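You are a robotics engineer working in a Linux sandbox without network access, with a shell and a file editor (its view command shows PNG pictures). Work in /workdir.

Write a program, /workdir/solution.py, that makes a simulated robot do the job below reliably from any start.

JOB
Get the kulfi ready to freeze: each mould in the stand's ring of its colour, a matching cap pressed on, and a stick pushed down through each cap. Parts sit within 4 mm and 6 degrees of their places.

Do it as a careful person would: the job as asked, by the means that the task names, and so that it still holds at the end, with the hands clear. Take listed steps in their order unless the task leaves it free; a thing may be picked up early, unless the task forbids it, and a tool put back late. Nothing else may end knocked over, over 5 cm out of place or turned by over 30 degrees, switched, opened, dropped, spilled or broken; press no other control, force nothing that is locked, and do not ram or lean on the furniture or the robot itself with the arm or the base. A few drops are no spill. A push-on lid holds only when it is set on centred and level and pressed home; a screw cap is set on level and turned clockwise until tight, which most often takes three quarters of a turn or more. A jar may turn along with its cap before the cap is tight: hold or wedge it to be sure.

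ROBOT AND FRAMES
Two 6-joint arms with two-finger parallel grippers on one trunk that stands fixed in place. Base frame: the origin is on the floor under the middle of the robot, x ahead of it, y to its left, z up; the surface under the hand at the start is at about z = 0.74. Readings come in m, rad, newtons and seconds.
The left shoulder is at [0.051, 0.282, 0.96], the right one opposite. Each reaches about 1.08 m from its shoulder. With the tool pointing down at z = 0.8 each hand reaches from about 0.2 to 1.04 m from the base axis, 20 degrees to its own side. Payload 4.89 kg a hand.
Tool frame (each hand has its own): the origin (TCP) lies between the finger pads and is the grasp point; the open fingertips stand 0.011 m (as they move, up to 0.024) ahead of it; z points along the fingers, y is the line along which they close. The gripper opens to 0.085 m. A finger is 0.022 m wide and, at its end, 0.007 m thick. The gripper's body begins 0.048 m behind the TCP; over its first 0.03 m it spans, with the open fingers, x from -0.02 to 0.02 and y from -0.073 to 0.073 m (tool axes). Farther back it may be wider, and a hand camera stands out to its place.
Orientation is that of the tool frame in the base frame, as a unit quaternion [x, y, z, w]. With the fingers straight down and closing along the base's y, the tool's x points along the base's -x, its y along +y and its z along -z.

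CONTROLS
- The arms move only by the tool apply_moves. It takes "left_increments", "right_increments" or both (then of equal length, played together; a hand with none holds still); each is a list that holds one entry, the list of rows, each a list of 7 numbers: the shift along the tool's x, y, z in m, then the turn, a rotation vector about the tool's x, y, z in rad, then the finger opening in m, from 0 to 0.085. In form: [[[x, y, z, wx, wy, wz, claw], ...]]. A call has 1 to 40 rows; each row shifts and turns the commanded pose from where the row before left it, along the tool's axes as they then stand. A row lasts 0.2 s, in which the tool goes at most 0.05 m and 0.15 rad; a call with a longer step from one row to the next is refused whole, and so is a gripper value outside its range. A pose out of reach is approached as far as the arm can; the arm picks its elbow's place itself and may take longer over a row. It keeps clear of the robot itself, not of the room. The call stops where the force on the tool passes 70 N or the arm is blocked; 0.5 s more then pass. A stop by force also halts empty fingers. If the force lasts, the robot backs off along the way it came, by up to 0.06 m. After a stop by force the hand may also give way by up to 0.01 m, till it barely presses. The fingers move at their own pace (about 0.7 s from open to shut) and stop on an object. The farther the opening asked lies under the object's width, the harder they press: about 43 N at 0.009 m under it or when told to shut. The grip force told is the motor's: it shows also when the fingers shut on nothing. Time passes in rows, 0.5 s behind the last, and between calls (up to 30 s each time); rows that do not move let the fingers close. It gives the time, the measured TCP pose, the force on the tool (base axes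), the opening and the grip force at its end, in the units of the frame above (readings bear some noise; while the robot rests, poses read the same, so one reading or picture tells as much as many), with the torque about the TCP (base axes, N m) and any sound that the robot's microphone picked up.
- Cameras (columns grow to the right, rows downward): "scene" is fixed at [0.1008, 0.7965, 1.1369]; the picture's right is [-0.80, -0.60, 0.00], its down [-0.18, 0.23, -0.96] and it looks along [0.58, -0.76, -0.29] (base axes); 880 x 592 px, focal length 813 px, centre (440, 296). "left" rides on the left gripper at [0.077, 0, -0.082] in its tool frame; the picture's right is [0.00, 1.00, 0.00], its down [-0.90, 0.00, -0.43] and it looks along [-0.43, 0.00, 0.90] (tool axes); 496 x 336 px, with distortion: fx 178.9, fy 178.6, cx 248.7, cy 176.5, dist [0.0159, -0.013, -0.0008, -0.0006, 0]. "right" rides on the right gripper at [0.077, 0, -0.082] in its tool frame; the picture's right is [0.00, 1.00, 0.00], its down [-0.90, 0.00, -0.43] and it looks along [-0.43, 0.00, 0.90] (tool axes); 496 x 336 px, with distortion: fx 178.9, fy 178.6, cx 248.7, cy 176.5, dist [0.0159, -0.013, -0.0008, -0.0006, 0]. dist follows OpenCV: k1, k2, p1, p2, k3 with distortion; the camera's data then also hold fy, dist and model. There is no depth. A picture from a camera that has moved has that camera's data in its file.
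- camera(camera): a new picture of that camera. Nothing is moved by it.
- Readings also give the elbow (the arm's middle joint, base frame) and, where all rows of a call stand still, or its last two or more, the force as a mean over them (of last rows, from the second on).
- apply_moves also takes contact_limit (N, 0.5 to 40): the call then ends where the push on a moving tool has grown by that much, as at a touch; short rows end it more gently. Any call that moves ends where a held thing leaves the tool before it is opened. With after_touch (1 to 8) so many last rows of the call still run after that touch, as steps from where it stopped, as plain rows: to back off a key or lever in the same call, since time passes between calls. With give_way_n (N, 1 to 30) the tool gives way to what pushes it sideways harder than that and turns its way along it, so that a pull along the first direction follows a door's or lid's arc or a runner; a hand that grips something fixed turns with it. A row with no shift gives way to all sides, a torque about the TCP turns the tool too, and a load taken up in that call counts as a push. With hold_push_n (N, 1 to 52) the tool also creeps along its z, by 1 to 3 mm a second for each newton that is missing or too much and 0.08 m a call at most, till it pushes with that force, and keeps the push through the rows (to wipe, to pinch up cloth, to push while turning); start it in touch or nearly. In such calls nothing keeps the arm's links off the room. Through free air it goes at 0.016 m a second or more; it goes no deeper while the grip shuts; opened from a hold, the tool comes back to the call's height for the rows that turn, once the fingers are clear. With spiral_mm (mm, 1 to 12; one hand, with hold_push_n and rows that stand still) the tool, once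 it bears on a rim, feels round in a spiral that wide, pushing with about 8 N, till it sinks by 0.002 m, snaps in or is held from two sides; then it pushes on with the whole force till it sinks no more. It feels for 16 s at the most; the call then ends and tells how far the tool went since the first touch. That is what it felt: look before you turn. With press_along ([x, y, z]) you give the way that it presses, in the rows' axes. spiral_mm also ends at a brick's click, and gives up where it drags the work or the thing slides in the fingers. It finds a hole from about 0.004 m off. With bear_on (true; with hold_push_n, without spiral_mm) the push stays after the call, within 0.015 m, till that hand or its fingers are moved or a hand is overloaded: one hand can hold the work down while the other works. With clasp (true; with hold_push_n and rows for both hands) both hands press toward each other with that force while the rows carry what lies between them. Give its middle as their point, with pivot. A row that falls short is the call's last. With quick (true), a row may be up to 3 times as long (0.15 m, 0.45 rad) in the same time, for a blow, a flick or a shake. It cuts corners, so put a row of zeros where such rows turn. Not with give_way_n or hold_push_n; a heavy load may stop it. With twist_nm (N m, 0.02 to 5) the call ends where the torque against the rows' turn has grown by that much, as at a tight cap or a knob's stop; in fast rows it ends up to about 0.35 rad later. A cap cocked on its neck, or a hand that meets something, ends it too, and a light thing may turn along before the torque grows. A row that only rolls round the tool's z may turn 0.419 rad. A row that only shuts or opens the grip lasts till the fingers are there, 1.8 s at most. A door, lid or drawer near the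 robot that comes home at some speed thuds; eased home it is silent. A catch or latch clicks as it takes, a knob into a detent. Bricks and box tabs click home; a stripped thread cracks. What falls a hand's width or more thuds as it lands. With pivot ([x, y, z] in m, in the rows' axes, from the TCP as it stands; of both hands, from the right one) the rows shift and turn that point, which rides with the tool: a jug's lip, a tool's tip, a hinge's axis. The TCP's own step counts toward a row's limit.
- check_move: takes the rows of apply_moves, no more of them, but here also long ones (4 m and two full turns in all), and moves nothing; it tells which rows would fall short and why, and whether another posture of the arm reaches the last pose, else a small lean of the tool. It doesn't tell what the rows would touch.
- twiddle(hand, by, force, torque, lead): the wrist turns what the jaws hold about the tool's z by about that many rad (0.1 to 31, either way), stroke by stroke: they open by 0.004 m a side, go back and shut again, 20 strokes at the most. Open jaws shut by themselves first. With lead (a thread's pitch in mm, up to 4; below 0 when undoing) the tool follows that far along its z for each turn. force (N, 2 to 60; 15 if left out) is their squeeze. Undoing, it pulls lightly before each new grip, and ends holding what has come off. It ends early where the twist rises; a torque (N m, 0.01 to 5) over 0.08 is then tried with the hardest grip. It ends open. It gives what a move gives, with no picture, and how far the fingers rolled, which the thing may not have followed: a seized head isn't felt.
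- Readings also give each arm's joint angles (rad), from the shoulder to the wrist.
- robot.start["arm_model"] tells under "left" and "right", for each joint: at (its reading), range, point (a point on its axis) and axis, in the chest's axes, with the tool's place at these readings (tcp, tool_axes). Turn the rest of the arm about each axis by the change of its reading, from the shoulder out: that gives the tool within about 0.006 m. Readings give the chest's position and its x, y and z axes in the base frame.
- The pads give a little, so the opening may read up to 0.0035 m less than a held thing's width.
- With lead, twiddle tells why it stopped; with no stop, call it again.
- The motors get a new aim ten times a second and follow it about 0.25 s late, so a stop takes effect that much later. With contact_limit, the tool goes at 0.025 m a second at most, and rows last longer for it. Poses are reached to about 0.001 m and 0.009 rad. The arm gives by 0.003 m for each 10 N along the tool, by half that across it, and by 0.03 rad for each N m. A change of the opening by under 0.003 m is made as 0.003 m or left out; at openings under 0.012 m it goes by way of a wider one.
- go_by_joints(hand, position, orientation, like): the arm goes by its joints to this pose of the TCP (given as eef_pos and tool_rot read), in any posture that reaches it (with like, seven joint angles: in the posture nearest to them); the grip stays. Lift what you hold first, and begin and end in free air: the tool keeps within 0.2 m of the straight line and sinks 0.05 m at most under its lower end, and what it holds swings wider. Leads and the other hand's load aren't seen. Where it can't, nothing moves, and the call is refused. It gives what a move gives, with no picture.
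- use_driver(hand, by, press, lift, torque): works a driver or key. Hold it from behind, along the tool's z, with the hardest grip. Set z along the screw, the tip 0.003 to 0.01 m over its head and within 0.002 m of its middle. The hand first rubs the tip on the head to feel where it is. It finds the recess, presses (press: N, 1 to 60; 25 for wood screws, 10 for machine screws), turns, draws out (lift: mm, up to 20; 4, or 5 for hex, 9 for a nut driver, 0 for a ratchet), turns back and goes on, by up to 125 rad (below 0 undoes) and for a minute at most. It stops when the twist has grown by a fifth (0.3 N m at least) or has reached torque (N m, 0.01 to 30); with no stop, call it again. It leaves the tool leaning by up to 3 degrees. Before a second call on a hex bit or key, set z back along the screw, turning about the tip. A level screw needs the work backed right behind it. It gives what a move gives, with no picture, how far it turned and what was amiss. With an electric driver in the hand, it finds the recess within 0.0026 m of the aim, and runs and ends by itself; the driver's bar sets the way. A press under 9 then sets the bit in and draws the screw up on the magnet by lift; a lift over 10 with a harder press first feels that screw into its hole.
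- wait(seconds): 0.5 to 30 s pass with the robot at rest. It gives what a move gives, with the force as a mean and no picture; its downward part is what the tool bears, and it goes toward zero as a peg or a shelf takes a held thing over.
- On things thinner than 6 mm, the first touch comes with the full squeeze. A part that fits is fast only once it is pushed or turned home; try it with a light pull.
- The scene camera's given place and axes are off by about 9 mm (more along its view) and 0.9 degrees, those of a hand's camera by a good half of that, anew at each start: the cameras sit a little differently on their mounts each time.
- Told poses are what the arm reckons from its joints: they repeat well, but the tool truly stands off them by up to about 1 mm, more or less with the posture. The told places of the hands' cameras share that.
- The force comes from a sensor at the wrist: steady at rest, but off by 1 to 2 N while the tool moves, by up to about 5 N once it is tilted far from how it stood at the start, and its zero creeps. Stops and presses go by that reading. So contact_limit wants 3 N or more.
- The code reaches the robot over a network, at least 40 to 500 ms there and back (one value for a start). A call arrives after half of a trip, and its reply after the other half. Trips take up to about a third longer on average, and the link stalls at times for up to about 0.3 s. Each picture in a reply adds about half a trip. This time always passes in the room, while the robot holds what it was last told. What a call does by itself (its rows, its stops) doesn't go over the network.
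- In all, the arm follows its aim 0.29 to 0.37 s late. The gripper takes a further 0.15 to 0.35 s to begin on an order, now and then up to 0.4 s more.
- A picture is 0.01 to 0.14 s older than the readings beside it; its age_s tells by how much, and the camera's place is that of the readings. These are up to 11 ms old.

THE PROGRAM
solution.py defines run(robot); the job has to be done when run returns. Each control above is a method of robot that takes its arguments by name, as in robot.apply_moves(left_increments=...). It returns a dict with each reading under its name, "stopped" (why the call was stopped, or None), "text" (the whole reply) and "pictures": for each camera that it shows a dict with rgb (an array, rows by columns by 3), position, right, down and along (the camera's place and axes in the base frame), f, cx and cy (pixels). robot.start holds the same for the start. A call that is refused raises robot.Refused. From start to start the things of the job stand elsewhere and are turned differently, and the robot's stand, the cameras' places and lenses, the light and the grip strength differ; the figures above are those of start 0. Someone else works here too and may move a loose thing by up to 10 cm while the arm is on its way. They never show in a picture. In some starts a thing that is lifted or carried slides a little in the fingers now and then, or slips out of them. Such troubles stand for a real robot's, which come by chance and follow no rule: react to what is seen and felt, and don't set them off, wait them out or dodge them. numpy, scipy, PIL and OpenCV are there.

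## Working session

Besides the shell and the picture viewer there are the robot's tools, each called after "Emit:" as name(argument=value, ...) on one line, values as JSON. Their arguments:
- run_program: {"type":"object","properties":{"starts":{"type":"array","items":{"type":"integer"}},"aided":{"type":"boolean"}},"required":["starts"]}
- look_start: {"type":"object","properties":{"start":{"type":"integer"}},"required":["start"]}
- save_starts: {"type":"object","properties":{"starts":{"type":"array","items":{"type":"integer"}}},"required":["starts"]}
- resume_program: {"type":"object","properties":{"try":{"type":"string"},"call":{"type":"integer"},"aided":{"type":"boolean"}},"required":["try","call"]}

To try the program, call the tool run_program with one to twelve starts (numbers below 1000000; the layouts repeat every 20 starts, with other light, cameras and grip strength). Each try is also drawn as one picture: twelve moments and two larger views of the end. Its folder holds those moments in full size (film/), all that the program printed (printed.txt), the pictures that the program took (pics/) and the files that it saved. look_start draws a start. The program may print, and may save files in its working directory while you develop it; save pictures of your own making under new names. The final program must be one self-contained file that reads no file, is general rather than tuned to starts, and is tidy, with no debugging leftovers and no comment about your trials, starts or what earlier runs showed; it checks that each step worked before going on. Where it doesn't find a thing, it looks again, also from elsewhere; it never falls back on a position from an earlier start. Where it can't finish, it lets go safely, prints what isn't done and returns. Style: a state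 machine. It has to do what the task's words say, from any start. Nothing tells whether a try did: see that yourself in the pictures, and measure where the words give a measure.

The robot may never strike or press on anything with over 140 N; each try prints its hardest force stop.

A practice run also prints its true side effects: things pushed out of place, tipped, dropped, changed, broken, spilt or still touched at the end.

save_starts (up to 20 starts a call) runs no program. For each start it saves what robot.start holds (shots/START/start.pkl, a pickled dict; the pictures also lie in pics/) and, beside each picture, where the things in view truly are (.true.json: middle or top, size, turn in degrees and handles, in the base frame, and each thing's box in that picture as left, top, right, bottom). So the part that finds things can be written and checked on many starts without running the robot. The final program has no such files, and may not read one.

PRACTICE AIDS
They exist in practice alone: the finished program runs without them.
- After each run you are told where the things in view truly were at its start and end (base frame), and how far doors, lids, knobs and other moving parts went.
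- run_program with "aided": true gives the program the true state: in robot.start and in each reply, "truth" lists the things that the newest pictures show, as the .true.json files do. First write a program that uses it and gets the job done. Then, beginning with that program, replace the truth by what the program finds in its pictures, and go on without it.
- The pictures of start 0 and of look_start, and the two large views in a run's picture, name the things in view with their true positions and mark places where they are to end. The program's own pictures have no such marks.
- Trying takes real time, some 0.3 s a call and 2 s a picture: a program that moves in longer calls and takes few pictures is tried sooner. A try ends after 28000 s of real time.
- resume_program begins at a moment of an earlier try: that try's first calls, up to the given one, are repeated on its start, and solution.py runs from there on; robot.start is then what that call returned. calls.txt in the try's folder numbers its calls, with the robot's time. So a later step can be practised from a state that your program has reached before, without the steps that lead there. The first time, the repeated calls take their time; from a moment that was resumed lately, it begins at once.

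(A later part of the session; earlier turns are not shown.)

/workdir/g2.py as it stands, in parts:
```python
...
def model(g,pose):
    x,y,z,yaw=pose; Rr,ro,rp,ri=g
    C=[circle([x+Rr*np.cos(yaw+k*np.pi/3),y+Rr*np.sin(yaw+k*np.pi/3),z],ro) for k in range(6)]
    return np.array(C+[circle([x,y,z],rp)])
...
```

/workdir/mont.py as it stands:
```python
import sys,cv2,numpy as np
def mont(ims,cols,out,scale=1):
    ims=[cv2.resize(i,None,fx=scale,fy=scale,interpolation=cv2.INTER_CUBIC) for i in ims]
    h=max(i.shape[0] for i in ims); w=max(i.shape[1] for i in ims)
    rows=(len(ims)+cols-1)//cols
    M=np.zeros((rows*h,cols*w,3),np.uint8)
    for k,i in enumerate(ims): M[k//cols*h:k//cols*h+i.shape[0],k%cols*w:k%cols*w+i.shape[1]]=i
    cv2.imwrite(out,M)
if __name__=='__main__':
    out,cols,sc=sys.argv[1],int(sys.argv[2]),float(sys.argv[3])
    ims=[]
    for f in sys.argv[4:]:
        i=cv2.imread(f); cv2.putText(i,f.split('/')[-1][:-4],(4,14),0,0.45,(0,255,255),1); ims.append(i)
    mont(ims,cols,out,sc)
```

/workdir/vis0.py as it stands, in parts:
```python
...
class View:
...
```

View /workdir/pics/a.png

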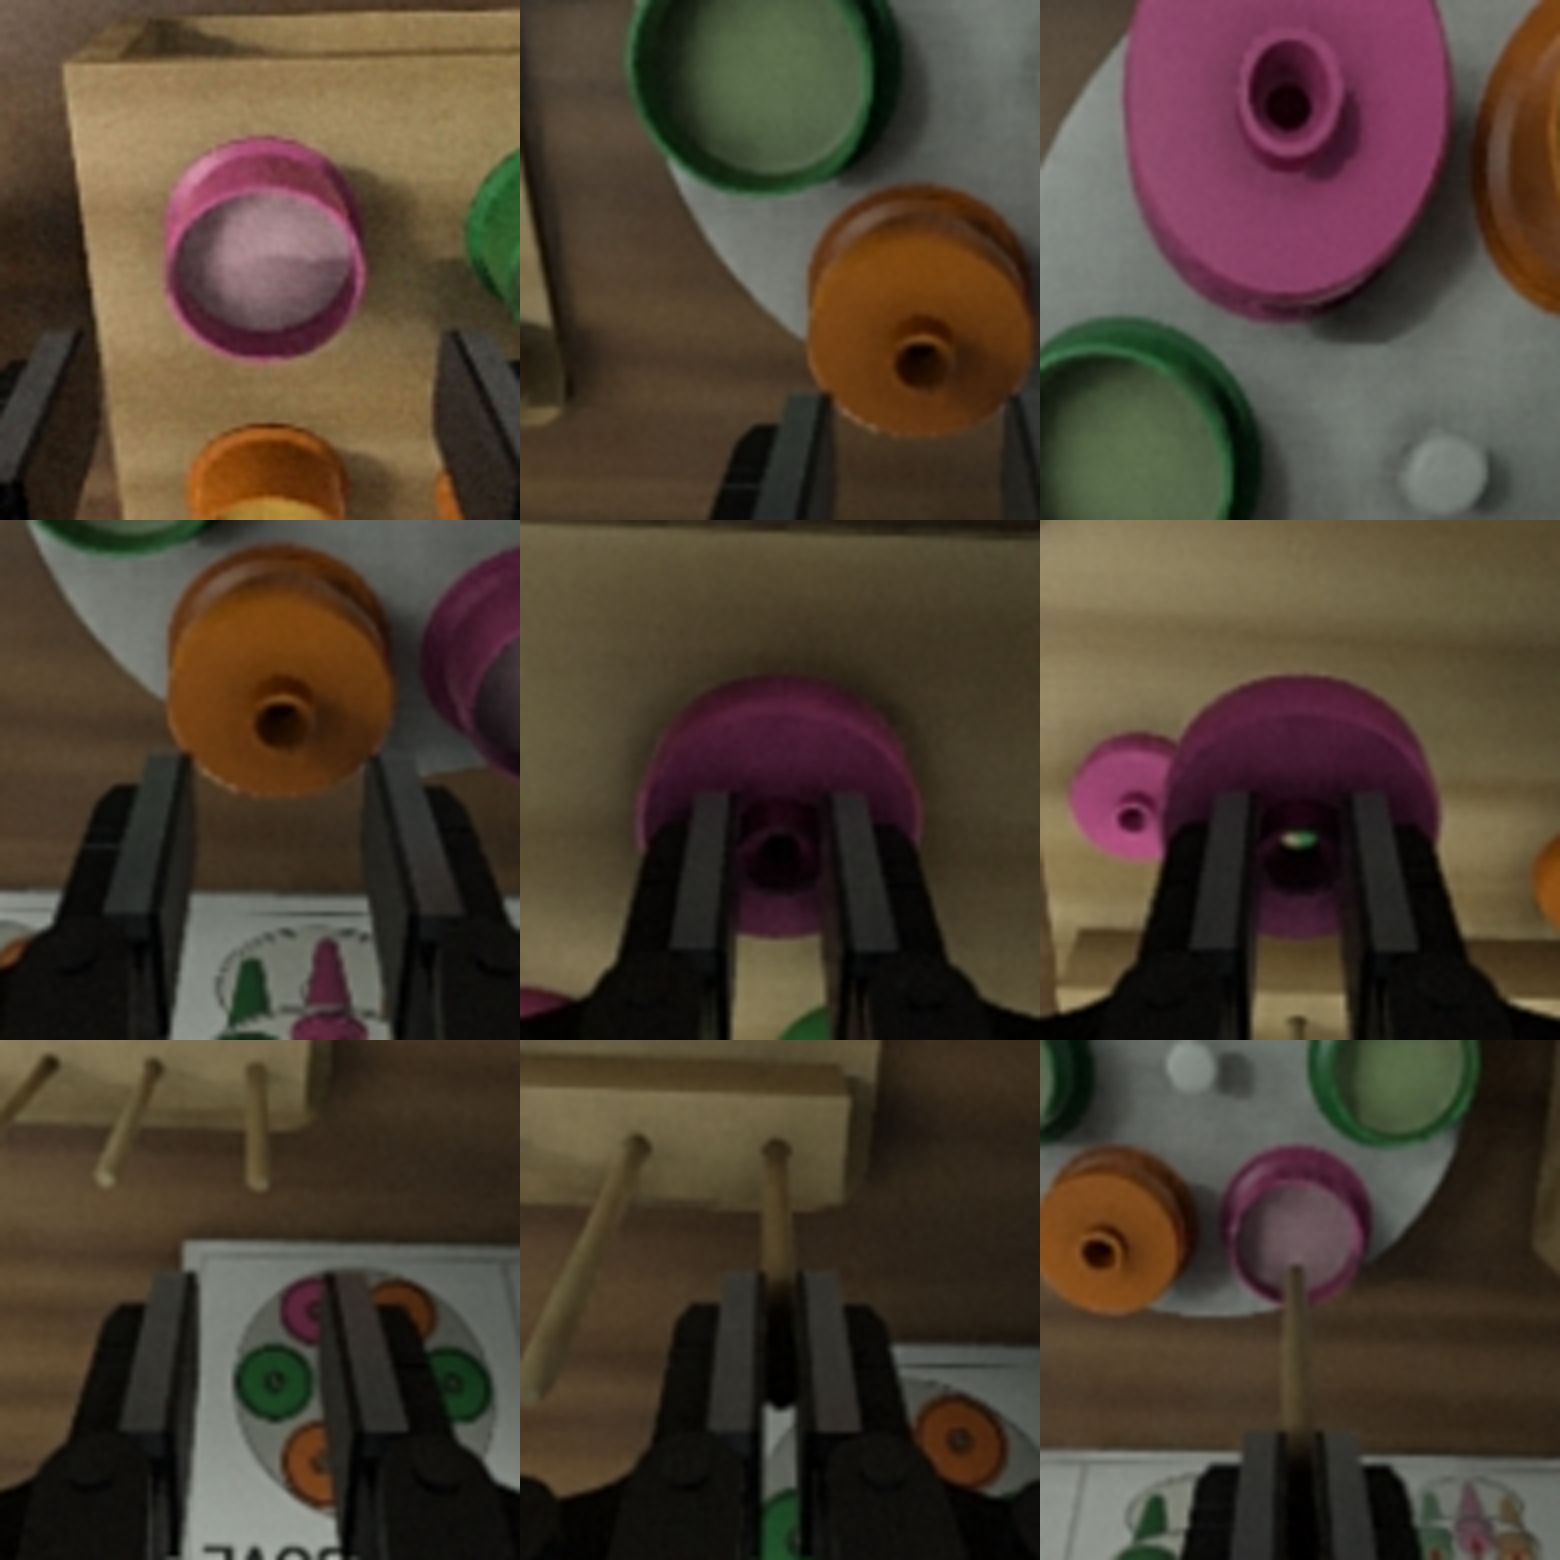

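```bash
mkdir -p /workdir/src && cd /workdir/src && cat > a_base.py <<'E'
"""Kulfi set: moulds into their rings, caps pressed on, sticks pushed through the caps."""
from dataclasses import dataclass, field

import cv2
import numpy as np
from scipy.ndimage import gaussian_filter1d, map_coordinates
from scipy.optimize import least_squares
from scipy.spatial.transform import Rotation

UP = np.array([0.0, 0.0, 1.0])
DOWNWARD = Rotation.from_quat([0, 1, 0, 0])


class Setback(Exception):
    """A step did not work; the state machine may try it again."""


# ------------------------------------------------------------------ geometry

def unit(v):
    return v / np.maximum(np.linalg.norm(v, axis=-1, keepdims=True), 1e-12)


def level(angle):
    """The level unit vector(s) at this bearing."""
    return np.stack([np.cos(angle), np.sin(angle), np.zeros_like(angle)], -1)


def bearing(v):
    return np.arctan2(v[1], v[0])


def wrap(angle):
    return (angle + np.pi) % (2 * np.pi) - np.pi


def apart(a, b):
    """Level distance."""
    return np.linalg.norm((np.asarray(a)[..., :2] - np.asarray(b)[..., :2]), axis=-1)


def swing(axis):
    """The shortest rotation that takes UP to this unit vector."""
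    sine = np.hypot(axis[0], axis[1])
    hinge = np.array([-axis[1], axis[0], 0.0]) / sine if sine > 1e-9 else level(0.0)
    return Rotation.from_rotvec(hinge * np.arctan2(sine, axis[2]))


def attitude(heading, lean=0.0, axis=UP):
    """The tool points down the axis, its camera faces `heading`, its fingers lean that way."""
    return swing(axis) * Rotation.from_euler("ZY", [heading, -lean]) * DOWNWARD


@dataclass(frozen=True)
class Pose:
    p: np.ndarray
    r: Rotation

    def outer(self, local):
        return self.p + self.r.apply(local)

    def inner(self, point):
        return self.r.inv().apply(point - self.p)

    def shifted(self, by):
        return Pose(self.p + by, self.r)

    def at_height(self, z):
        return Pose(np.array([self.p[0], self.p[1], z]), self.r)

    @property
    def back(self):
        """From the fingers toward the wrist."""
        return -self.r.apply(UP)
E
cat > c_arm.py <<'E'


# ------------------------------------------------------------------ the arms

class Arm:
    """One arm with its gripper and camera."""
    HAND, WRIST, SIDE_STEP, LINKS = 0.242, 0.1, 0.133, 0.817
    SWEET_SPOT = unit(np.array([-0.14, 0.0, 1.0]))
    LENS = np.array([0.077, 0.0, -0.082])

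    def __init__(self, robot, side):
        self.robot, self.side = robot, side
        self.reply = robot.start
        chest = np.array(robot.start["chest position"])
        self.base = chest + np.array(robot.start["arm_model"][side]["point"][0])
        self.aim = self.pose
        self.opening = 0.085
        self.mount = np.zeros(6)

    def reading(self, name):
        return np.array(self.reply[f"{self.side}_{name}"])

    @property
    def pose(self):
        return Pose(self.reading("eef_pos"), Rotation.from_quat(self.reading("tool_rot")))

    def outward(self, point):
        return bearing(point - self.base)

    def plane(self, pose):
        """Bearing of the upright plane in which the arm's long links lie."""
        wrist = pose.p + self.HAND * pose.back
        return self.outward(wrist) + np.arcsin(min(1.0, self.SIDE_STEP / apart(wrist, self.base)))

    def heading(self, pose):
        """The tool's heading, counted so that the last joint's stop is never crossed."""
        facing = bearing((swing(pose.back).inv() * pose.r).apply([-1.0, 0.0, 0.0]))
        return self.plane(pose) + wrap(facing - self.plane(pose))

    def spare(self, pose):
        """How much reach is left at this pose; below zero where it cannot be taken."""
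        normal = level(self.plane(pose) + np.pi / 2)
        wrist = pose.p + self.HAND * pose.back - self.WRIST * unit(np.cross(normal, pose.back))
        span = np.linalg.norm(wrist + self.SIDE_STEP * normal - self.base)
        if abs(self.heading(pose) - self.plane(pose)) > 2.8 or abs(normal @ pose.back) > 0.85:
            return -1.0
        return min(self.LINKS - 0.012 - span, span - 0.25)

    def viewpoint(self, target, distance, r):
        """The pose with this attitude from which the target is seen above the fingers."""
        return Pose(target - r.apply(self.LENS + distance * self.SWEET_SPOT), r)

    def path(self, start, goal, step):
        turn = [self.heading(start), self.heading(goal)]
        tilt = [swing(start.back).as_rotvec(), swing(goal.back).as_rotvec()]
        angle = np.hypot(turn[1] - turn[0], np.linalg.norm(tilt[1] - tilt[0]))
        count = int(max(np.linalg.norm(goal.p - start.p) / step, angle / 0.12)) + 1
        return [Pose(start.p + t * (goal.p - start.p),
                     Rotation.from_rotvec(tilt[0] + t * (tilt[1] - tilt[0]))
                     * attitude(turn[0] + t * (turn[1] - turn[0])))
                for t in np.arange(1, count + 1) / count]

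    def send(self, poses, **options):
        rows = []
        for pose in poses:
            turn = (self.aim.r.inv() * pose.r).as_rotvec()
            rows.append([*self.aim.inner(pose.p).tolist(), *turn.tolist(), float(self.opening)])
            self.aim = pose
        self.reply = self.robot.apply_moves(**{f"{self.side}_increments": [rows]}, **options)
        return self.reply["stopped"]

    def move(self, *goals, step=0.04):
        """Go through free air along straight legs."""
        poses = [self.aim]
        for goal in goals:
            poses += self.path(poses[-1], goal, step)
        poses = poses[1:] + poses[-1:]
        for first in range(0, len(poses), 40):
            stopped = self.send(poses[first:first + 40])
            if stopped:
                self.aim = self.pose
                raise Setback(f"the {self.side} hand was stopped: {stopped}")
        if np.linalg.norm(self.pose.p - self.aim.p) > 0.004:
            self.aim = self.pose
            raise Setback(f"the {self.side} hand fell short of its goal")

    def grip(self, opening):
        self.opening = opening
        self.send([self.aim] * 2)

    def look(self):
        picture = self.robot.camera(camera=self.side)["pictures"][self.side]
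        return View(picture, self)
E
cat > /workdir/exp_collect.py <<'E'
import pickle,zlib
LOG=[]
def snap(robot,arm,tag):
    r=robot.camera(camera=arm.side); pic=dict(r['pictures'][arm.side])
    pic['rgb']=cv2.imencode('.png',np.asarray(pic['rgb']))[1]
    LOG.append(dict(tag=tag,cam=arm.side,pic=pic,truth=r.get('truth'),p=arm.pose.p,q=arm.pose.r.as_quat(),w=float(arm.reading('grip_width')),t=arm.reply['clock']))
    return r.get('truth')
def calib_poses(arm,S):
    out=arm.outward(S)
    for base in np.arange(0,0.8,0.1):
        P=[]
        for spin,lean,roll,d in [(0,0,0,.21),(1.4,0,0,.21),(1.4,0,.3,.22),(0,.45,0,.22),(-1.4,0,-.3,.22),(-1.4,0,0,.21),(0,0,0,.27)]:
            axis=(Rotation.from_rotvec(level(out+np.pi/2)*-(base+lean))*Rotation.from_rotvec(level(out)*roll)).apply(UP)
            P.append(arm.viewpoint(S,d,attitude(out+spin,0,axis)))
        if min(arm.spare(p) for p in P)>0.005: return P
def run(robot):
    L,R=Arm(robot,'left'),Arm(robot,'right'); T=robot.start['truth']
    get=lambda T,n:[t for t in T if n in t['name']]
    home=lambda a:Pose(a.base*[0,1.2,0]+[0.42,0,1.03],attitude(0))
    def safe(a,*P):
        try: a.move(*P)
        except Setback as e: print(e)
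    safe(R,R.aim.at_height(1.06),home(R))
    for a,ys in((L,(0.45,0.2)),(R,(-0.22,0.02))):
        safe(a,a.aim.at_height(1.06))
        for y in ys:
            safe(a,a.viewpoint(np.array([0.62,y,0.74]),0.40,attitude(0))); snap(robot,a,'survey')
        for y in ys[::-1]:
            safe(a,a.viewpoint(np.array([0.74,y,0.74]),0.40,attitude(0,0.35))); T1=snap(robot,a,'survey2')
        S=np.array([*get(T,'stand')[0]['centre'][:2],0.818])
        P=calib_poses(a,S); safe(a,P[0].at_height(1.05))
        for p in P:
            safe(a,p); T1=snap(robot,a,'cal')
        T=get(T1,'stand')+[t for t in T if 'stand' not in t['name']]
        safe(a,a.aim.at_height(1.02))
        if a is L:
            for t in get(T,'mould')[::2]:
                safe(a,a.viewpoint(np.array([*t['centre'][:2],0.844]),0.15,attitude(0))); snap(robot,a,'mould')
        else:
            for t in get(T,'cap'):
                c=np.array(t['centre']); o=a.outward(c)
                for d,h,l in((.23,o,0),(.23,o+1.5,.4),(.23,o,.5)):
                    p=a.viewpoint(c,d,attitude(h,l))
                    if a.spare(p)>0 and p.p[2]>0.90: safe(a,p); snap(robot,a,'cap')
                    elif a.spare(p.at_height(0.91))>0: safe(a,p.at_height(0.91)); snap(robot,a,'cap')
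            sk=np.array([t['centre'] for t in T if t['name']=='kulfi stick']); sk=sk[np.argsort(sk[:,1])]
            for i in (0,2,5):
                c=sk[i]+[0,0,.04]
                p=a.viewpoint(c,.17,attitude(a.outward(c),0.3))
                safe(a,p.at_height(max(p.p[2],.915))); snap(robot,a,'stick')
        safe(a,a.aim.at_height(1.03),home(a))
    pickle.dump(LOG,open('log.pkl','wb'))
E
cd /workdir; cat src/a_base.py src/c_arm.py exp_collect.py > solution.py; python3 - <<'E'
import pickle,sys
sys.path.insert(0,'.')
from solution import *
class Rb: start=pickle.load(open('shots/0/start.pkl','rb'))
for s in('left','right'):
    a=Arm(Rb,s); print(a.base,a.plane(a.pose),a.heading(a.pose),a.spare(a.pose))
print(a.spare(Pose(np.array([.06+.906,-.42,.9]),attitude(0))))
for S in([.58,.13,.818],[.71,.31,.818]):
    for p in calib_poses(a,np.array(S)): print(p.p.round(3),p.back.round(2),round(a.heading(p),2),round(a.spare(p),3))
E
```

```text
[0.06   0.4199 0.9601] -0.0706086483385582 1.942890293094024e-16 0.18590533131901943
[ 0.06   -0.4201  0.9601] 0.23565834638155345 -1.3877787807814457e-16 0.26336854610166205
-0.011699259658577765
[0.613 0.165 0.944] [-0. -0.  1.] 0.81 0.075
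[0.551 0.168 0.944] [-0. -0.  1.] 2.21 0.112
[0.583 0.138 0.961] [ 0.21 -0.2   0.96] 2.21 0.11
[0.568 0.117 0.961] [-0.3  -0.32  0.9 ] 0.81 0.247
[0.588 0.133 0.961] [-0.21  0.2   0.96] -0.59 0.106
[0.62  0.103 0.944] [-0. -0.  1.] -0.59 0.112
[0.607 0.159 1.003] [-0. -0.  1.] 0.81 0.063
[0.707 0.306 0.953] [-0.26 -0.29  0.92] 0.84 0.009
[0.647 0.31  0.937] [-0.26 -0.29  0.92] 2.24 0.047
[0.677 0.278 0.954] [-0.03 -0.47  0.88] 2.24 0.044
[0.663 0.257 0.943] [-0.5  -0.56  0.66] 0.84 0.156
[0.682 0.274 0.954] [-0.47 -0.08  0.88] -0.56 0.046
[0.718 0.248 0.937] [-0.26 -0.29  0.92] -0.56 0.047
[0.686 0.283 1.004] [-0.26 -0.29  0.92] 0.84 0.026
```

Emit:
run_program(starts=[105,111,116], aided=true)

```text
start 105: the program ran to its end; ended at 138 s after 83 calls; force stops 0; side effects: none; picture: runs/009_start105/film.png
truly, at the start (base frame, m): round kulfi stand middle [0.688, 0.146, 0.79], turned -87.0 degrees; green kulfi mould middle [0.634, 0.465, 0.795], turned -86.0 degrees; kulfi stick middle [0.79, -0.05, 0.81], turned -90.0 degrees; orange kulfi mould middle [0.725, 0.396, 0.795], turned -86.0 degrees; kulfi stick middle [0.79, -0.086, 0.81], turned -90.0 degrees; pink kulfi mould middle [0.646, 0.315, 0.795], turned -86.0 degrees; kulfi stick middle [0.79, -0.122, 0.81], turned -90.0 degrees; green kulfi mould middle [0.64, 0.39, 0.795], turned -86.0 degrees; kulfi stick middle [0.79, -0.158, 0.81], turned -90.0 degrees; orange kulfi mould middle [0.73, 0.321, 0.795], turned -86.0 degrees; kulfi stick middle [0.79, -0.194, 0.81], turned -90.0 degrees; pink kulfi mould middle [0.719, 0.471, 0.795], turned -86.0 degrees; kulfi stick middle [0.79, -0.23, 0.81], turned -90.0 degrees; green kulfi cap middle [0.837, -0.173, 0.755],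 turned 82.0 degrees; orange kulfi cap middle [0.718, -0.008, 0.755], turned 5.0 degrees; pink kulfi cap middle [0.792, -0.001, 0.754], turned 89.0 degrees
truly, at the end (base frame, m): round kulfi stand middle [0.688, 0.146, 0.79], turned -87.0 degrees; green kulfi mould middle [0.634, 0.465, 0.795], turned -86.0 degrees; kulfi stick middle [0.79, -0.05, 0.81], turned -90.0 degrees; orange kulfi mould middle [0.725, 0.396, 0.795], turned -86.0 degrees; kulfi stick middle [0.79, -0.086, 0.81], turned -90.0 degrees; pink kulfi mould middle [0.646, 0.315, 0.795], turned -86.0 degrees; kulfi stick middle [0.79, -0.122, 0.81], turned -90.0 degrees; green kulfi mould middle [0.64, 0.39, 0.795], turned -86.0 degrees; kulfi stick middle [0.79, -0.158, 0.81], turned -90.0 degrees; orange kulfi mould middle [0.73, 0.321, 0.795], turned -86.0 degrees; pink kulfi mould middle [0.719, 0.471, 0.795], turned -86.0 degrees; green kulfi cap middle [0.837, -0.173, 0.755], turned 82.0 degrees; orange kulfi cap middle [0.718, -0.008, 0.755], turned 5.0 degrees; pink kulfi cap middle [0.792, -0.001, 0.754], turned 89.0 degrees; green kulfi cap middle [0.707, -0.14, 0.758], turned 90.0 degrees; orange kulfi cap middle [0.627, -0.062, 0.758], turned 90.0 degrees

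start 111: the program ran to its end; ended at 125 s after 81 calls; force stops 0; side effects: none; picture: runs/009_start111/film.png
truly, at the start (base frame, m): round kulfi stand middle [0.715, 0.308, 0.79], turned -92.0 degrees; green kulfi mould middle [0.694, 0.615, 0.795], turned -88.0 degrees; kulfi stick middle [0.84, 0.1, 0.81], turned -90.0 degrees; orange kulfi mould middle [0.783, 0.544, 0.795], turned -88.0 degrees; kulfi stick middle [0.84, 0.064, 0.81], turned -90.0 degrees; pink kulfi mould middle [0.701, 0.465, 0.795], turned -88.0 degrees; kulfi stick middle [0.84, 0.028, 0.81], turned -90.0 degrees; green kulfi mould middle [0.698, 0.54, 0.795], turned -88.0 degrees; kulfi stick middle [0.84, -0.008, 0.81], turned -90.0 degrees; orange kulfi mould middle [0.786, 0.469, 0.795], turned -88.0 degrees; kulfi stick middle [0.84, -0.044, 0.81], turned -90.0 degrees; pink kulfi mould middle [0.779, 0.619, 0.795], turned -88.0 degrees; kulfi stick middle [0.84, -0.08, 0.81], turned -90.0 degrees; green kulfi cap middle [0.664, -0.081, 0.758], turned 102.0 degrees; orange kulfi cap middle [0.762, 0.125, 0.758], turned 26.0 degrees; pink kulfi cap middle [0.677, 0.01, 0.758], turned 90.0 degrees
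truly, at the end (base frame, m): round kulfi stand middle [0.715, 0.308, 0.79], turned -92.0 degrees; green kulfi mould middle [0.694, 0.615, 0.795], turned -88.0 degrees; kulfi stick middle [0.84, 0.1, 0.81], turned -90.0 degrees; orange kulfi mould middle [0.783, 0.544, 0.795], turned -88.0 degrees; kulfi stick middle [0.84, 0.064, 0.81], turned -90.0 degrees; pink kulfi mould middle [0.701, 0.465, 0.795], turned -88.0 degrees; kulfi stick middle [0.84, 0.028, 0.81], turned -90.0 degrees; green kulfi mould middle [0.698, 0.54, 0.795], turned -88.0 degrees; kulfi stick middle [0.84, -0.008, 0.81], turned -90.0 degrees; orange kulfi mould middle [0.786, 0.469, 0.795], turned -88.0 degrees; kulfi stick middle [0.84, -0.044, 0.81], turned -90.0 degrees; pink kulfi mould middle [0.779, 0.619, 0.795], turned -88.0 degrees; kulfi stick middle [0.84, -0.08, 0.81], turned -90.0 degrees; green kulfi cap middle [0.664, -0.081, 0.758], turned 102.0 degrees; orange kulfi cap middle [0.762, 0.125, 0.758], turned 26.0 degrees; pink kulfi cap middle [0.677, 0.01, 0.758], turned 90.0 degrees
the right hand fell short of its goal
the right hand fell short of its goal

start 116: the program ran to its end; ended at 124 s after 83 calls; force stops 0; side effects: none; picture: runs/009_start116/film.png
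truly, at the start (base frame, m): round kulfi stand middle [0.729, 0.1, 0.79], turned -89.0 degrees; green kulfi mould middle [0.701, 0.41, 0.795], turned -89.0 degrees; kulfi stick middle [0.84, -0.1, 0.81], turned -90.0 degrees; orange kulfi mould middle [0.787, 0.336, 0.795], turned -89.0 degrees; kulfi stick middle [0.84, -0.136, 0.81], turned -90.0 degrees; pink kulfi mould middle [0.703, 0.26, 0.795], turned -89.0 degrees; kulfi stick middle [0.84, -0.172, 0.81], turned -90.0 degrees; green kulfi mould middle [0.702, 0.335, 0.795], turned -89.0 degrees; kulfi stick middle [0.84, -0.208, 0.81], turned -90.0 degrees; orange kulfi mould middle [0.788, 0.261, 0.795], turned -89.0 degrees; kulfi stick middle [0.84, -0.244, 0.81], turned -90.0 degrees; pink kulfi mould middle [0.786, 0.411, 0.795], turned -89.0 degrees; kulfi stick middle [0.84, -0.28, 0.81], turned -90.0 degrees; green kulfi cap middle [0.677, -0.268, 0.758], turned 90.0 degrees; orange kulfi cap middle [0.749, -0.06, 0.756], turned -173.0 degrees; pink kulfi cap middle [0.677, -0.19, 0.758], turned 90.0 degrees
truly, at the end (base frame, m): round kulfi stand middle [0.729, 0.1, 0.79], turned -89.0 degrees; green kulfi mould middle [0.701, 0.41, 0.795], turned -89.0 degrees; kulfi stick middle [0.84, -0.1, 0.81], turned -90.0 degrees; orange kulfi mould middle [0.787, 0.336, 0.795], turned -89.0 degrees; kulfi stick middle [0.84, -0.136, 0.81], turned -90.0 degrees; pink kulfi mould middle [0.703, 0.26, 0.795], turned -89.0 degrees; kulfi stick middle [0.84, -0.172, 0.81], turned -90.0 degrees; green kulfi mould middle [0.702, 0.335, 0.795], turned -89.0 degrees; kulfi stick middle [0.84, -0.208, 0.81], turned -90.0 degrees; orange kulfi mould middle [0.788, 0.261, 0.795], turned -89.0 degrees;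 kulfi stick middle [0.84, -0.244, 0.81], turned -90.0 degrees; pink kulfi mould middle [0.786, 0.411, 0.795], turned -89.0 degrees; kulfi stick middle [0.84, -0.28, 0.81], turned -90.0 degrees; green kulfi cap middle [0.677, -0.268, 0.758], turned 90.0 degrees; orange kulfi cap middle [0.749, -0.06, 0.756], turned -173.0 degrees; pink kulfi cap middle [0.677, -0.19, 0.758], turned 90.0 degrees
```

```bash
cd /workdir; cat > dev.py <<'E'
import pickle,cv2,numpy as np,glob,sys
from mont import mont
np.set_printoptions(precision=4,suppress=True,linewidth=220)
def load(d):
    L=pickle.load(open(glob.glob(d if '/' in d else f'runs/*_start{d}')[-1]+'/log.pkl','rb'))
    for e in L:
        if 'pic' in e and e['pic']['rgb'].ndim<3: e['pic']['rgb']=cv2.imdecode(e['pic']['rgb'],1)
    return L
def bgr(e): return np.ascontiguousarray(e['pic']['rgb'][...,::-1])
E
python3 - <<'E'
from dev import *
L=load('111'); print([(i,e['tag'],e['p'].round(2).tolist()) for i,e in enumerate(L) if e['tag'] in('cap','stick')])
K=load('105')
mont([bgr(L[i]) for i in (0,1,2,14,15,16,18,19,21)]+[bgr(K[i]) for i in (15,17,25,26,-3,-1)],3,'pics/a.png',1.1)
E
```

```text
[(25, 'cap', [0.7, -0.06, 0.9]), (26, 'cap', [0.67, -0.1, 0.91]), (27, 'cap', [0.64, -0.1, 0.91]), (28, 'cap', [0.77, 0.11, 0.91]), (29, 'cap', [0.74, 0.11, 0.91]), (30, 'cap', [0.71, 0.03, 0.9]), (31, 'cap', [0.68, -0.0, 0.91]), (32, 'cap', [0.65, -0.01, 0.91]), (33, 'stick', [0.86, -0.07, 0.95]), (34, 'stick', [0.86, 0.0, 0.95]), (35, 'stick', [0.86, 0.11, 0.95])]
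```

View /workdir/pics/a.png

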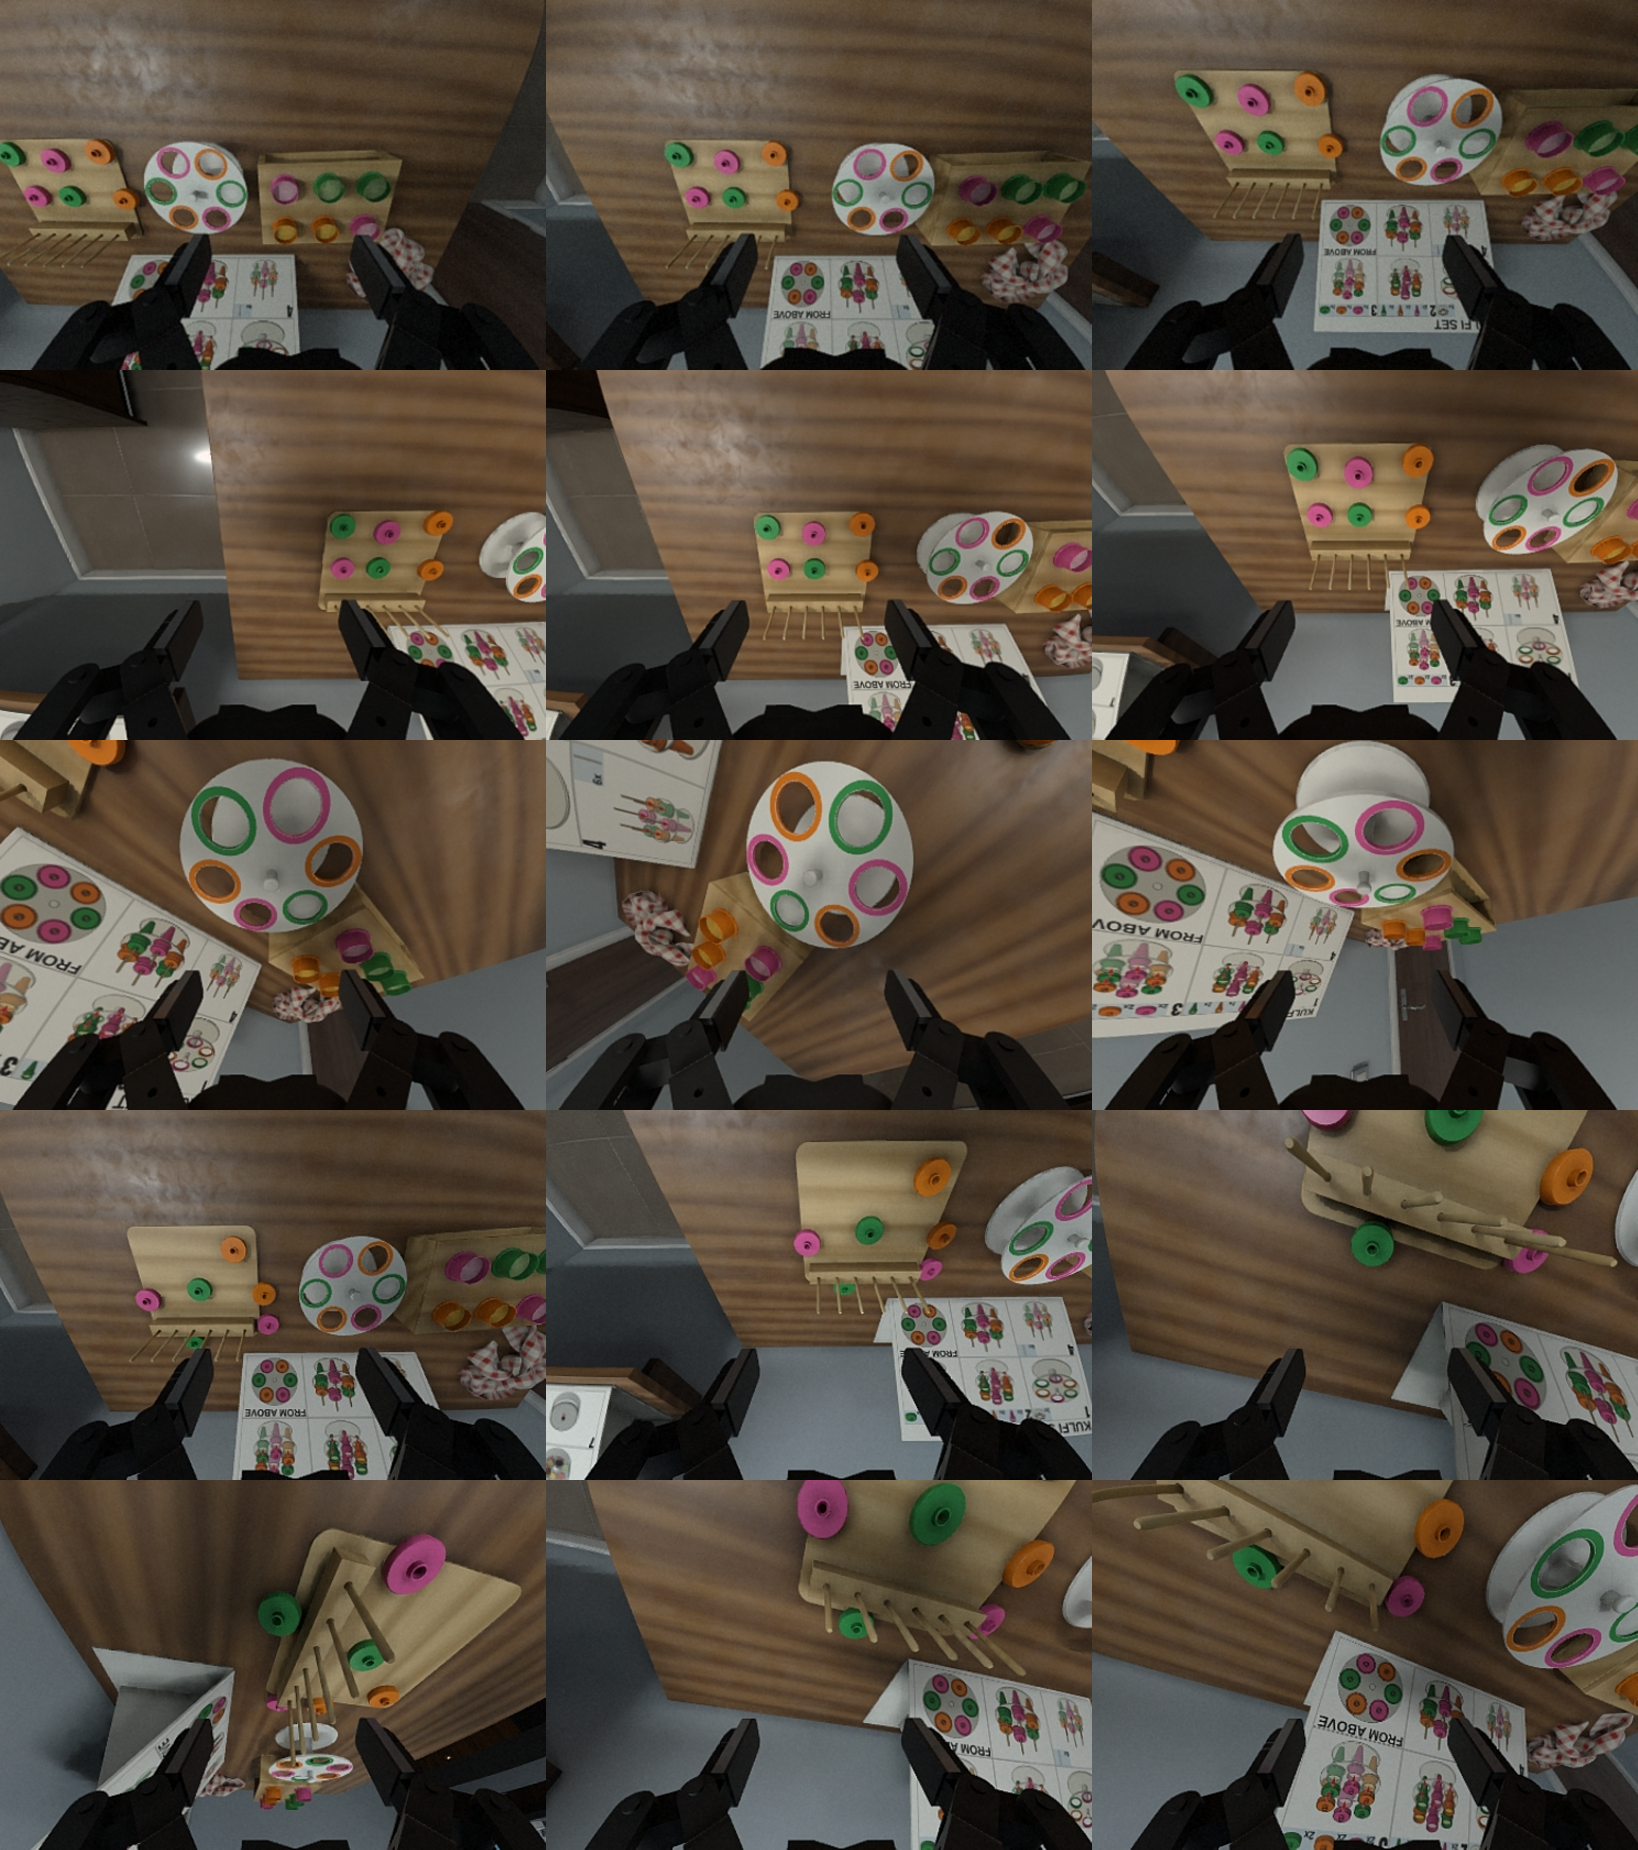

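```bash
cd /workdir/src && cat > b_vision.py <<'E'


# ------------------------------------------------------------------ pictures

COLOURS = ("pink", "green", "orange")


class View:
    """A hand camera's picture, with the camera's place corrected by its measured mount."""

    def __init__(self, picture, arm):
        self.arm, self.tool, self.gap = arm, arm.pose, float(arm.reading("grip_width"))
        self.raw = np.asarray(picture["rgb"], np.uint8)
        self.told_place = np.array(picture["position"], float)
        self.told_axes = Rotation.from_matrix(
            np.array([picture["right"], picture["down"], picture["along"]], float).T).as_matrix()
        self.focal = np.array([picture["f"], picture.get("fy", picture["f"])], float)
        self.centre = np.array([picture["cx"], picture["cy"]], float)
        self.dist = np.array(picture.get("dist", np.zeros(5)), float)
        self.remount(arm.mount)
        self.develop()

    def remount(self, mount):
        self.place = self.told_place + self.told_axes @ mount[:3]
        self.axes = self.told_axes @ Rotation.from_rotvec(mount[3:]).as_matrix()

    def develop(self):
        """White-balance the picture, rate each pixel's colour and mask the fingers."""
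        self.rgb = self.raw * self.arm.balance.astype(np.float32)
        r, g, b = cv2.split(cv2.GaussianBlur(self.rgb, (0, 0), 0.7))
        total = r + g + b + 20
        low, high = np.minimum(np.minimum(r, g), b), np.maximum(np.maximum(r, g), b)
        self.tints = np.clip(np.dstack([
            (np.minimum(r, 1.3 * b) - g) / total / 0.10,
            (g - np.maximum(r, b)) / total / 0.08,
            (np.minimum(r - 1.7 * b, 4 * (r - 1.15 * g))) / total / 0.24,
            np.minimum((low / (high + 5) - 0.72) / 0.12, (low - 45) / 25)]), 0, 1)
        half = self.gap / 2
        edge = np.array([[0.013, half - 0.002, 0.027 - 0.3 * half], [0.013, half + 0.011, 0.027 - 0.3 * half],
                         [0.017, half + 0.022, 0.006 - 0.3 * half], [0.022, 0.075, -0.025 - 0.3 * half],
                         [0.035, 0.075, -0.075], [0.035, max(half - 0.009, 0.0), -0.075],
                         [-0.013, max(half - 0.002, 0.0), 0.02 - 0.3 * half]])
        self.clear = np.ones(self.raw.shape[:2], np.uint8)
        for side in (1, -1):
            outline = self.project(self.tool.outer(edge * [1, side, 1]))
            cv2.fillPoly(self.clear, [np.round(outline).astype(np.int32)], 0)
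        self.clear[[0, 1, -2, -1]] = self.clear[:, [0, 1, -2, -1]] = self.clear[-45:] = 0

    def project(self, points):
        q = (points - self.place) @ self.axes
        x, y = np.moveaxis(q[..., :2] / np.maximum(q[..., 2:], 1e-3), -1, 0)
        k1, k2, p1, p2, k3 = self.dist
        rr = np.minimum(x * x + y * y, 3.5)
        gain = 1 + rr * (k1 + rr * (k2 + rr * k3))
        bent = [x * gain + 2 * p1 * x * y + p2 * (rr + 2 * x * x),
                y * gain + 2 * p2 * x * y + p1 * (rr + 2 * y * y)]
        return np.stack(bent, -1) * self.focal + self.centre

    def sees(self, pixels):
        """Which pixels lie in the picture and clear of the fingers."""
        column, row = np.moveaxis(np.clip(np.round(pixels), 0, np.array(self.clear.shape[::-1]) - 1), -1, 0)
        return self.clear[row.astype(int), column.astype(int)] > 0

    def sample(self, image, pixels):
        where = [pixels[..., 1], pixels[..., 0]]
        return np.stack([map_coordinates(image[..., k], where, order=1, mode="nearest")
                         for k in range(image.shape[2])], -1)


class Grid:
    """A level grid over the work area, onto which pictures are laid."""

    def __init__(self, low=(0.28, -0.60), high=(1.06, 0.85), pitch=0.003):
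        self.pitch = pitch
        self.xy = np.stack(np.meshgrid(np.arange(low[0], high[0], pitch), np.arange(low[1], high[1], pitch),
                                       indexing="ij"), -1)

    def points(self, z):
        return np.dstack([self.xy, np.full(self.xy.shape[:2], z)])

    def lay(self, view, image, z):
        """The image on the plane at this height, and where it is really seen."""
        pixels = view.project(self.points(z)).astype(np.float32)
        return cv2.remap(image, pixels, None, cv2.INTER_LINEAR), view.sees(pixels).astype(np.float32)

    def ring_mean(self, values, seen, inner, outer):
        """Around each cell, the mean over a ring and the share of that ring which is seen."""
        span = int(outer / self.pitch) + 1
        radius = np.hypot(*np.mgrid[-span:span + 1, -span:span + 1]) * self.pitch
        kernel = ((radius >= inner) & (radius <= outer)).astype(np.float32)
        kernel /= kernel.sum()
        share = cv2.filter2D(seen, -1, kernel, borderType=cv2.BORDER_CONSTANT)
        total = cv2.filter2D(values * seen[..., None], -1, kernel, borderType=cv2.BORDER_CONSTANT)
        return total.reshape(values.shape) / np.maximum(share, 0.3)[..., None], share

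    def peaks(self, score, floor, spacing):
        """(value, xy) of the local maxima, best first."""
        score, found = score.copy(), []
        while score.max() > floor and len(found) < 24:
            cell = np.unravel_index(score.argmax(), score.shape)
            found.append((float(score[cell]), self.xy[cell]))
            score[apart(self.xy, self.xy[cell]) < spacing] = floor
        return found


# ------------------------------------------------------------------ fitting outlines

@dataclass(frozen=True)
class Drum:
    """A solid cylinder, from `low` to `high` along its axis."""
    origin: np.ndarray
    axis: np.ndarray
    radius: float
    low: float
    high: float

    def blocks(self, eye, points, skin=0.0004):
        """Whether the drum lies before each point, and whether on its line of sight at all."""
        start, ray = eye - self.origin, points - eye
        rise, height = ray @ self.axis, start @ self.axis
        rise = np.where(abs(rise) < 1e-9, 1e-9, rise)
        ends = np.sort([(self.low + skin - height) / rise, (self.high - skin - height) / rise], axis=0)
        start, ray = start - height * self.axis, ray - rise[:, None] * self.axis
        square = np.maximum((ray * ray).sum(-1), 1e-12)
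        nearest = -(ray @ start) / square
        room = (self.radius - skin) ** 2 - (start @ start - nearest ** 2 * square)
        half = np.sqrt(np.maximum(room, 0) / square)
        enter, leave = np.maximum(ends[0], nearest - half), np.minimum(ends[1], nearest + half)
        hit = (room > 0) & (enter < leave) & (leave > 0)
        return hit & (enter < 1), hit


def blocked(drums, eye, points):
    before, in_line = np.zeros((2, len(points)), bool)
    for drum in drums:
        a, b = drum.blocks(eye, points)
        before, in_line = before | a, in_line | b
    return before, in_line


def circle(centre, axis, radius, count=48):
    return centre + radius * swing(axis).apply(level(np.arange(count) * 2 * np.pi / count))


@dataclass
class Contour:
    """A circular edge of a model. Where it lies against one of the `own` drums it is left out."""
    points: np.ndarray
    tint: int = None
    own: tuple = ()


def find_edges(view, pixels, normals, tint, reach):
    """For each pixel, how far out along its normal the edge lies, and whether there is one."""
    steps = np.arange(-reach - 1, reach + 1.01, 0.25)
    line = pixels[:, None] + steps[:, None] * normals[:, None]
    profile = np.sqrt(view.sample(view.rgb, line) + 10)
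    strength = np.linalg.norm(gaussian_filter1d(profile, 2.5, axis=1, order=1, mode="nearest"), axis=-1) * 4
    if tint is not None:
        tinted = view.sample(view.tints[..., tint:tint + 1], line)[..., 0]
        fall = -gaussian_filter1d(tinted, 4, axis=1, order=1, mode="nearest") * 4
        strength *= np.clip(fall / 0.08, 0.15, 1)
    strength, steps = strength[:, 3:-3], steps[3:-3]
    best = strength.argmax(1)
    inside = (best > 0) & (best < len(steps) - 1)
    best = best.clip(1, len(steps) - 2)
    before, peak, after = (strength[np.arange(len(best)), best + k] for k in (-1, 0, 1))
    offset = steps[best] + 0.125 * (before - after) / np.minimum(before - 2 * peak + after, -1e-9)
    return offset, inside & (peak > 0.3)


@dataclass
class Fit:
    values: np.ndarray
    support: float
    count: int


def fit_outlines(views, model, guess, leeway, reaches, screens=()):
    """Fit model(values, view) -> (contours, drums) to the edges in the views.

    `leeway` tells how far each value may plausibly lie from the guess; `screens` may hide the model."""
    values = guess = np.array(guess, float)
    support, count = 0.0, 0
    for reach in reaches:
        marks, count = [], 0
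        for view in views:
            contours, drums = model(values, view)
            for index, contour in enumerate(contours):
                pixels = view.project(contour.points)
                along = np.roll(pixels, -1, 0) - np.roll(pixels, 1, 0)
                normals = unit(along[:, ::-1] * [1, -1])
                normals *= np.sign(((pixels - pixels.mean(0)) * normals).sum())
                shown = view.sees(pixels) & ~blocked([*drums, *screens], view.place, contour.points)[0]
                shown &= ~blocked(contour.own, view.place, contour.points)[1]
                if shown.any():
                    offset, sharp = find_edges(view, pixels[shown], normals[shown], contour.tint, reach)
                    kept = np.flatnonzero(shown)[sharp]
                    marks.append((view, index, kept, pixels[kept] + offset[sharp, None] * normals[kept], normals[kept]))
                    count += int(shown.sum())
        if sum(len(mark[2]) for mark in marks) < 12:
            return Fit(values, 0.0, count)

        def misses(trial):
            shapes = {view: model(trial, view)[0] for view in views}
            return np.concatenate([((view.project(shapes[view][index].points[kept]) - edge) * normal).sum(-1)
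                                   for view, index, kept, edge, normal in marks])

        gaps = misses(values)
        slopes = np.stack([(misses(values + 1e-6 * e) - gaps) / 1e-6 for e in np.eye(len(values))], -1) * leeway
        step = np.zeros(len(values))
        for scale in np.geomspace(reach, 0.12 * reach + 0.1, 8):
            weight = 1 / (1 + ((gaps + slopes @ step) / scale) ** 2)
            step = np.linalg.solve((slopes.T * weight) @ slopes + np.eye(len(step)),
                                   -(slopes.T * weight) @ gaps - (values - guess) / leeway)
        values = values + step * leeway
        support = float((abs(gaps + slopes @ step) < 0.7).sum() / count)
    return Fit(values, support, count)
E
cd /workdir; python3 - <<'E'
import re
s=open('src/c_arm.py').read()
s=s.replace("        self.mount = np.zeros(6)\n","        self.mount = np.zeros(6)\n        self.balance = np.ones(3)\n")
open('src/c_arm.py','w').write(s)
E
cat >> dev.py <<'E'
import os
exec(''.join(open('/workdir/src/'+f).read() for f in sorted(os.listdir('/workdir/src')) if f[0] in 'ab' and f.endswith('.py')))
class FakeArm:
    def __init__(s): s.mount=np.zeros(6); s.balance=np.ones(3)
    def reading(s,n): return s.w
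    def view(s,e):
        if 'state' in e:
            h=e['cam']; st=e['state']; e.update(p=np.array(st[h+'_eef_pos']),q=st[h+'_tool_rot'],w=st[h+'_grip_width'],truth=st.get('truth'))
        s.pose=Pose(e['p'],Rotation.from_quat(e['q'])); s.w=e['w']; v=View(e['pic'],s); v.e=e; return v
def truth(e,n): return [t for t in e['truth'] if n in t['name']]
def tintpic(v):
    t=v.tints; im=t[...,0:1]*[255,0,255]+t[...,1:2]*[0,255,0]+t[...,2:3]*[0,140,255]+t[...,3:4]*[110,110,110]
    im=im.clip(0,255); return im.astype(np.uint8)
def masked(v):
    im=bgr(v.e).copy(); c=cv2.Canny(v.clear*255,50,100)>0; im[c]=[0,0,255]; return im
E
python3 - <<'E'
from dev import *
A=FakeArm(); L=load('105'); K=load('111'); M=load('runs/008_start4'); N=load('runs/008_start7')
V=[A.view(e) for e in (L[1],K[16],M[16],M[36],N[38],M[53])]
mont([f(v) for v in V for f in (masked,tintpic)],4,'pics/a.png',0.9)
E
```

```text
(no output)
```

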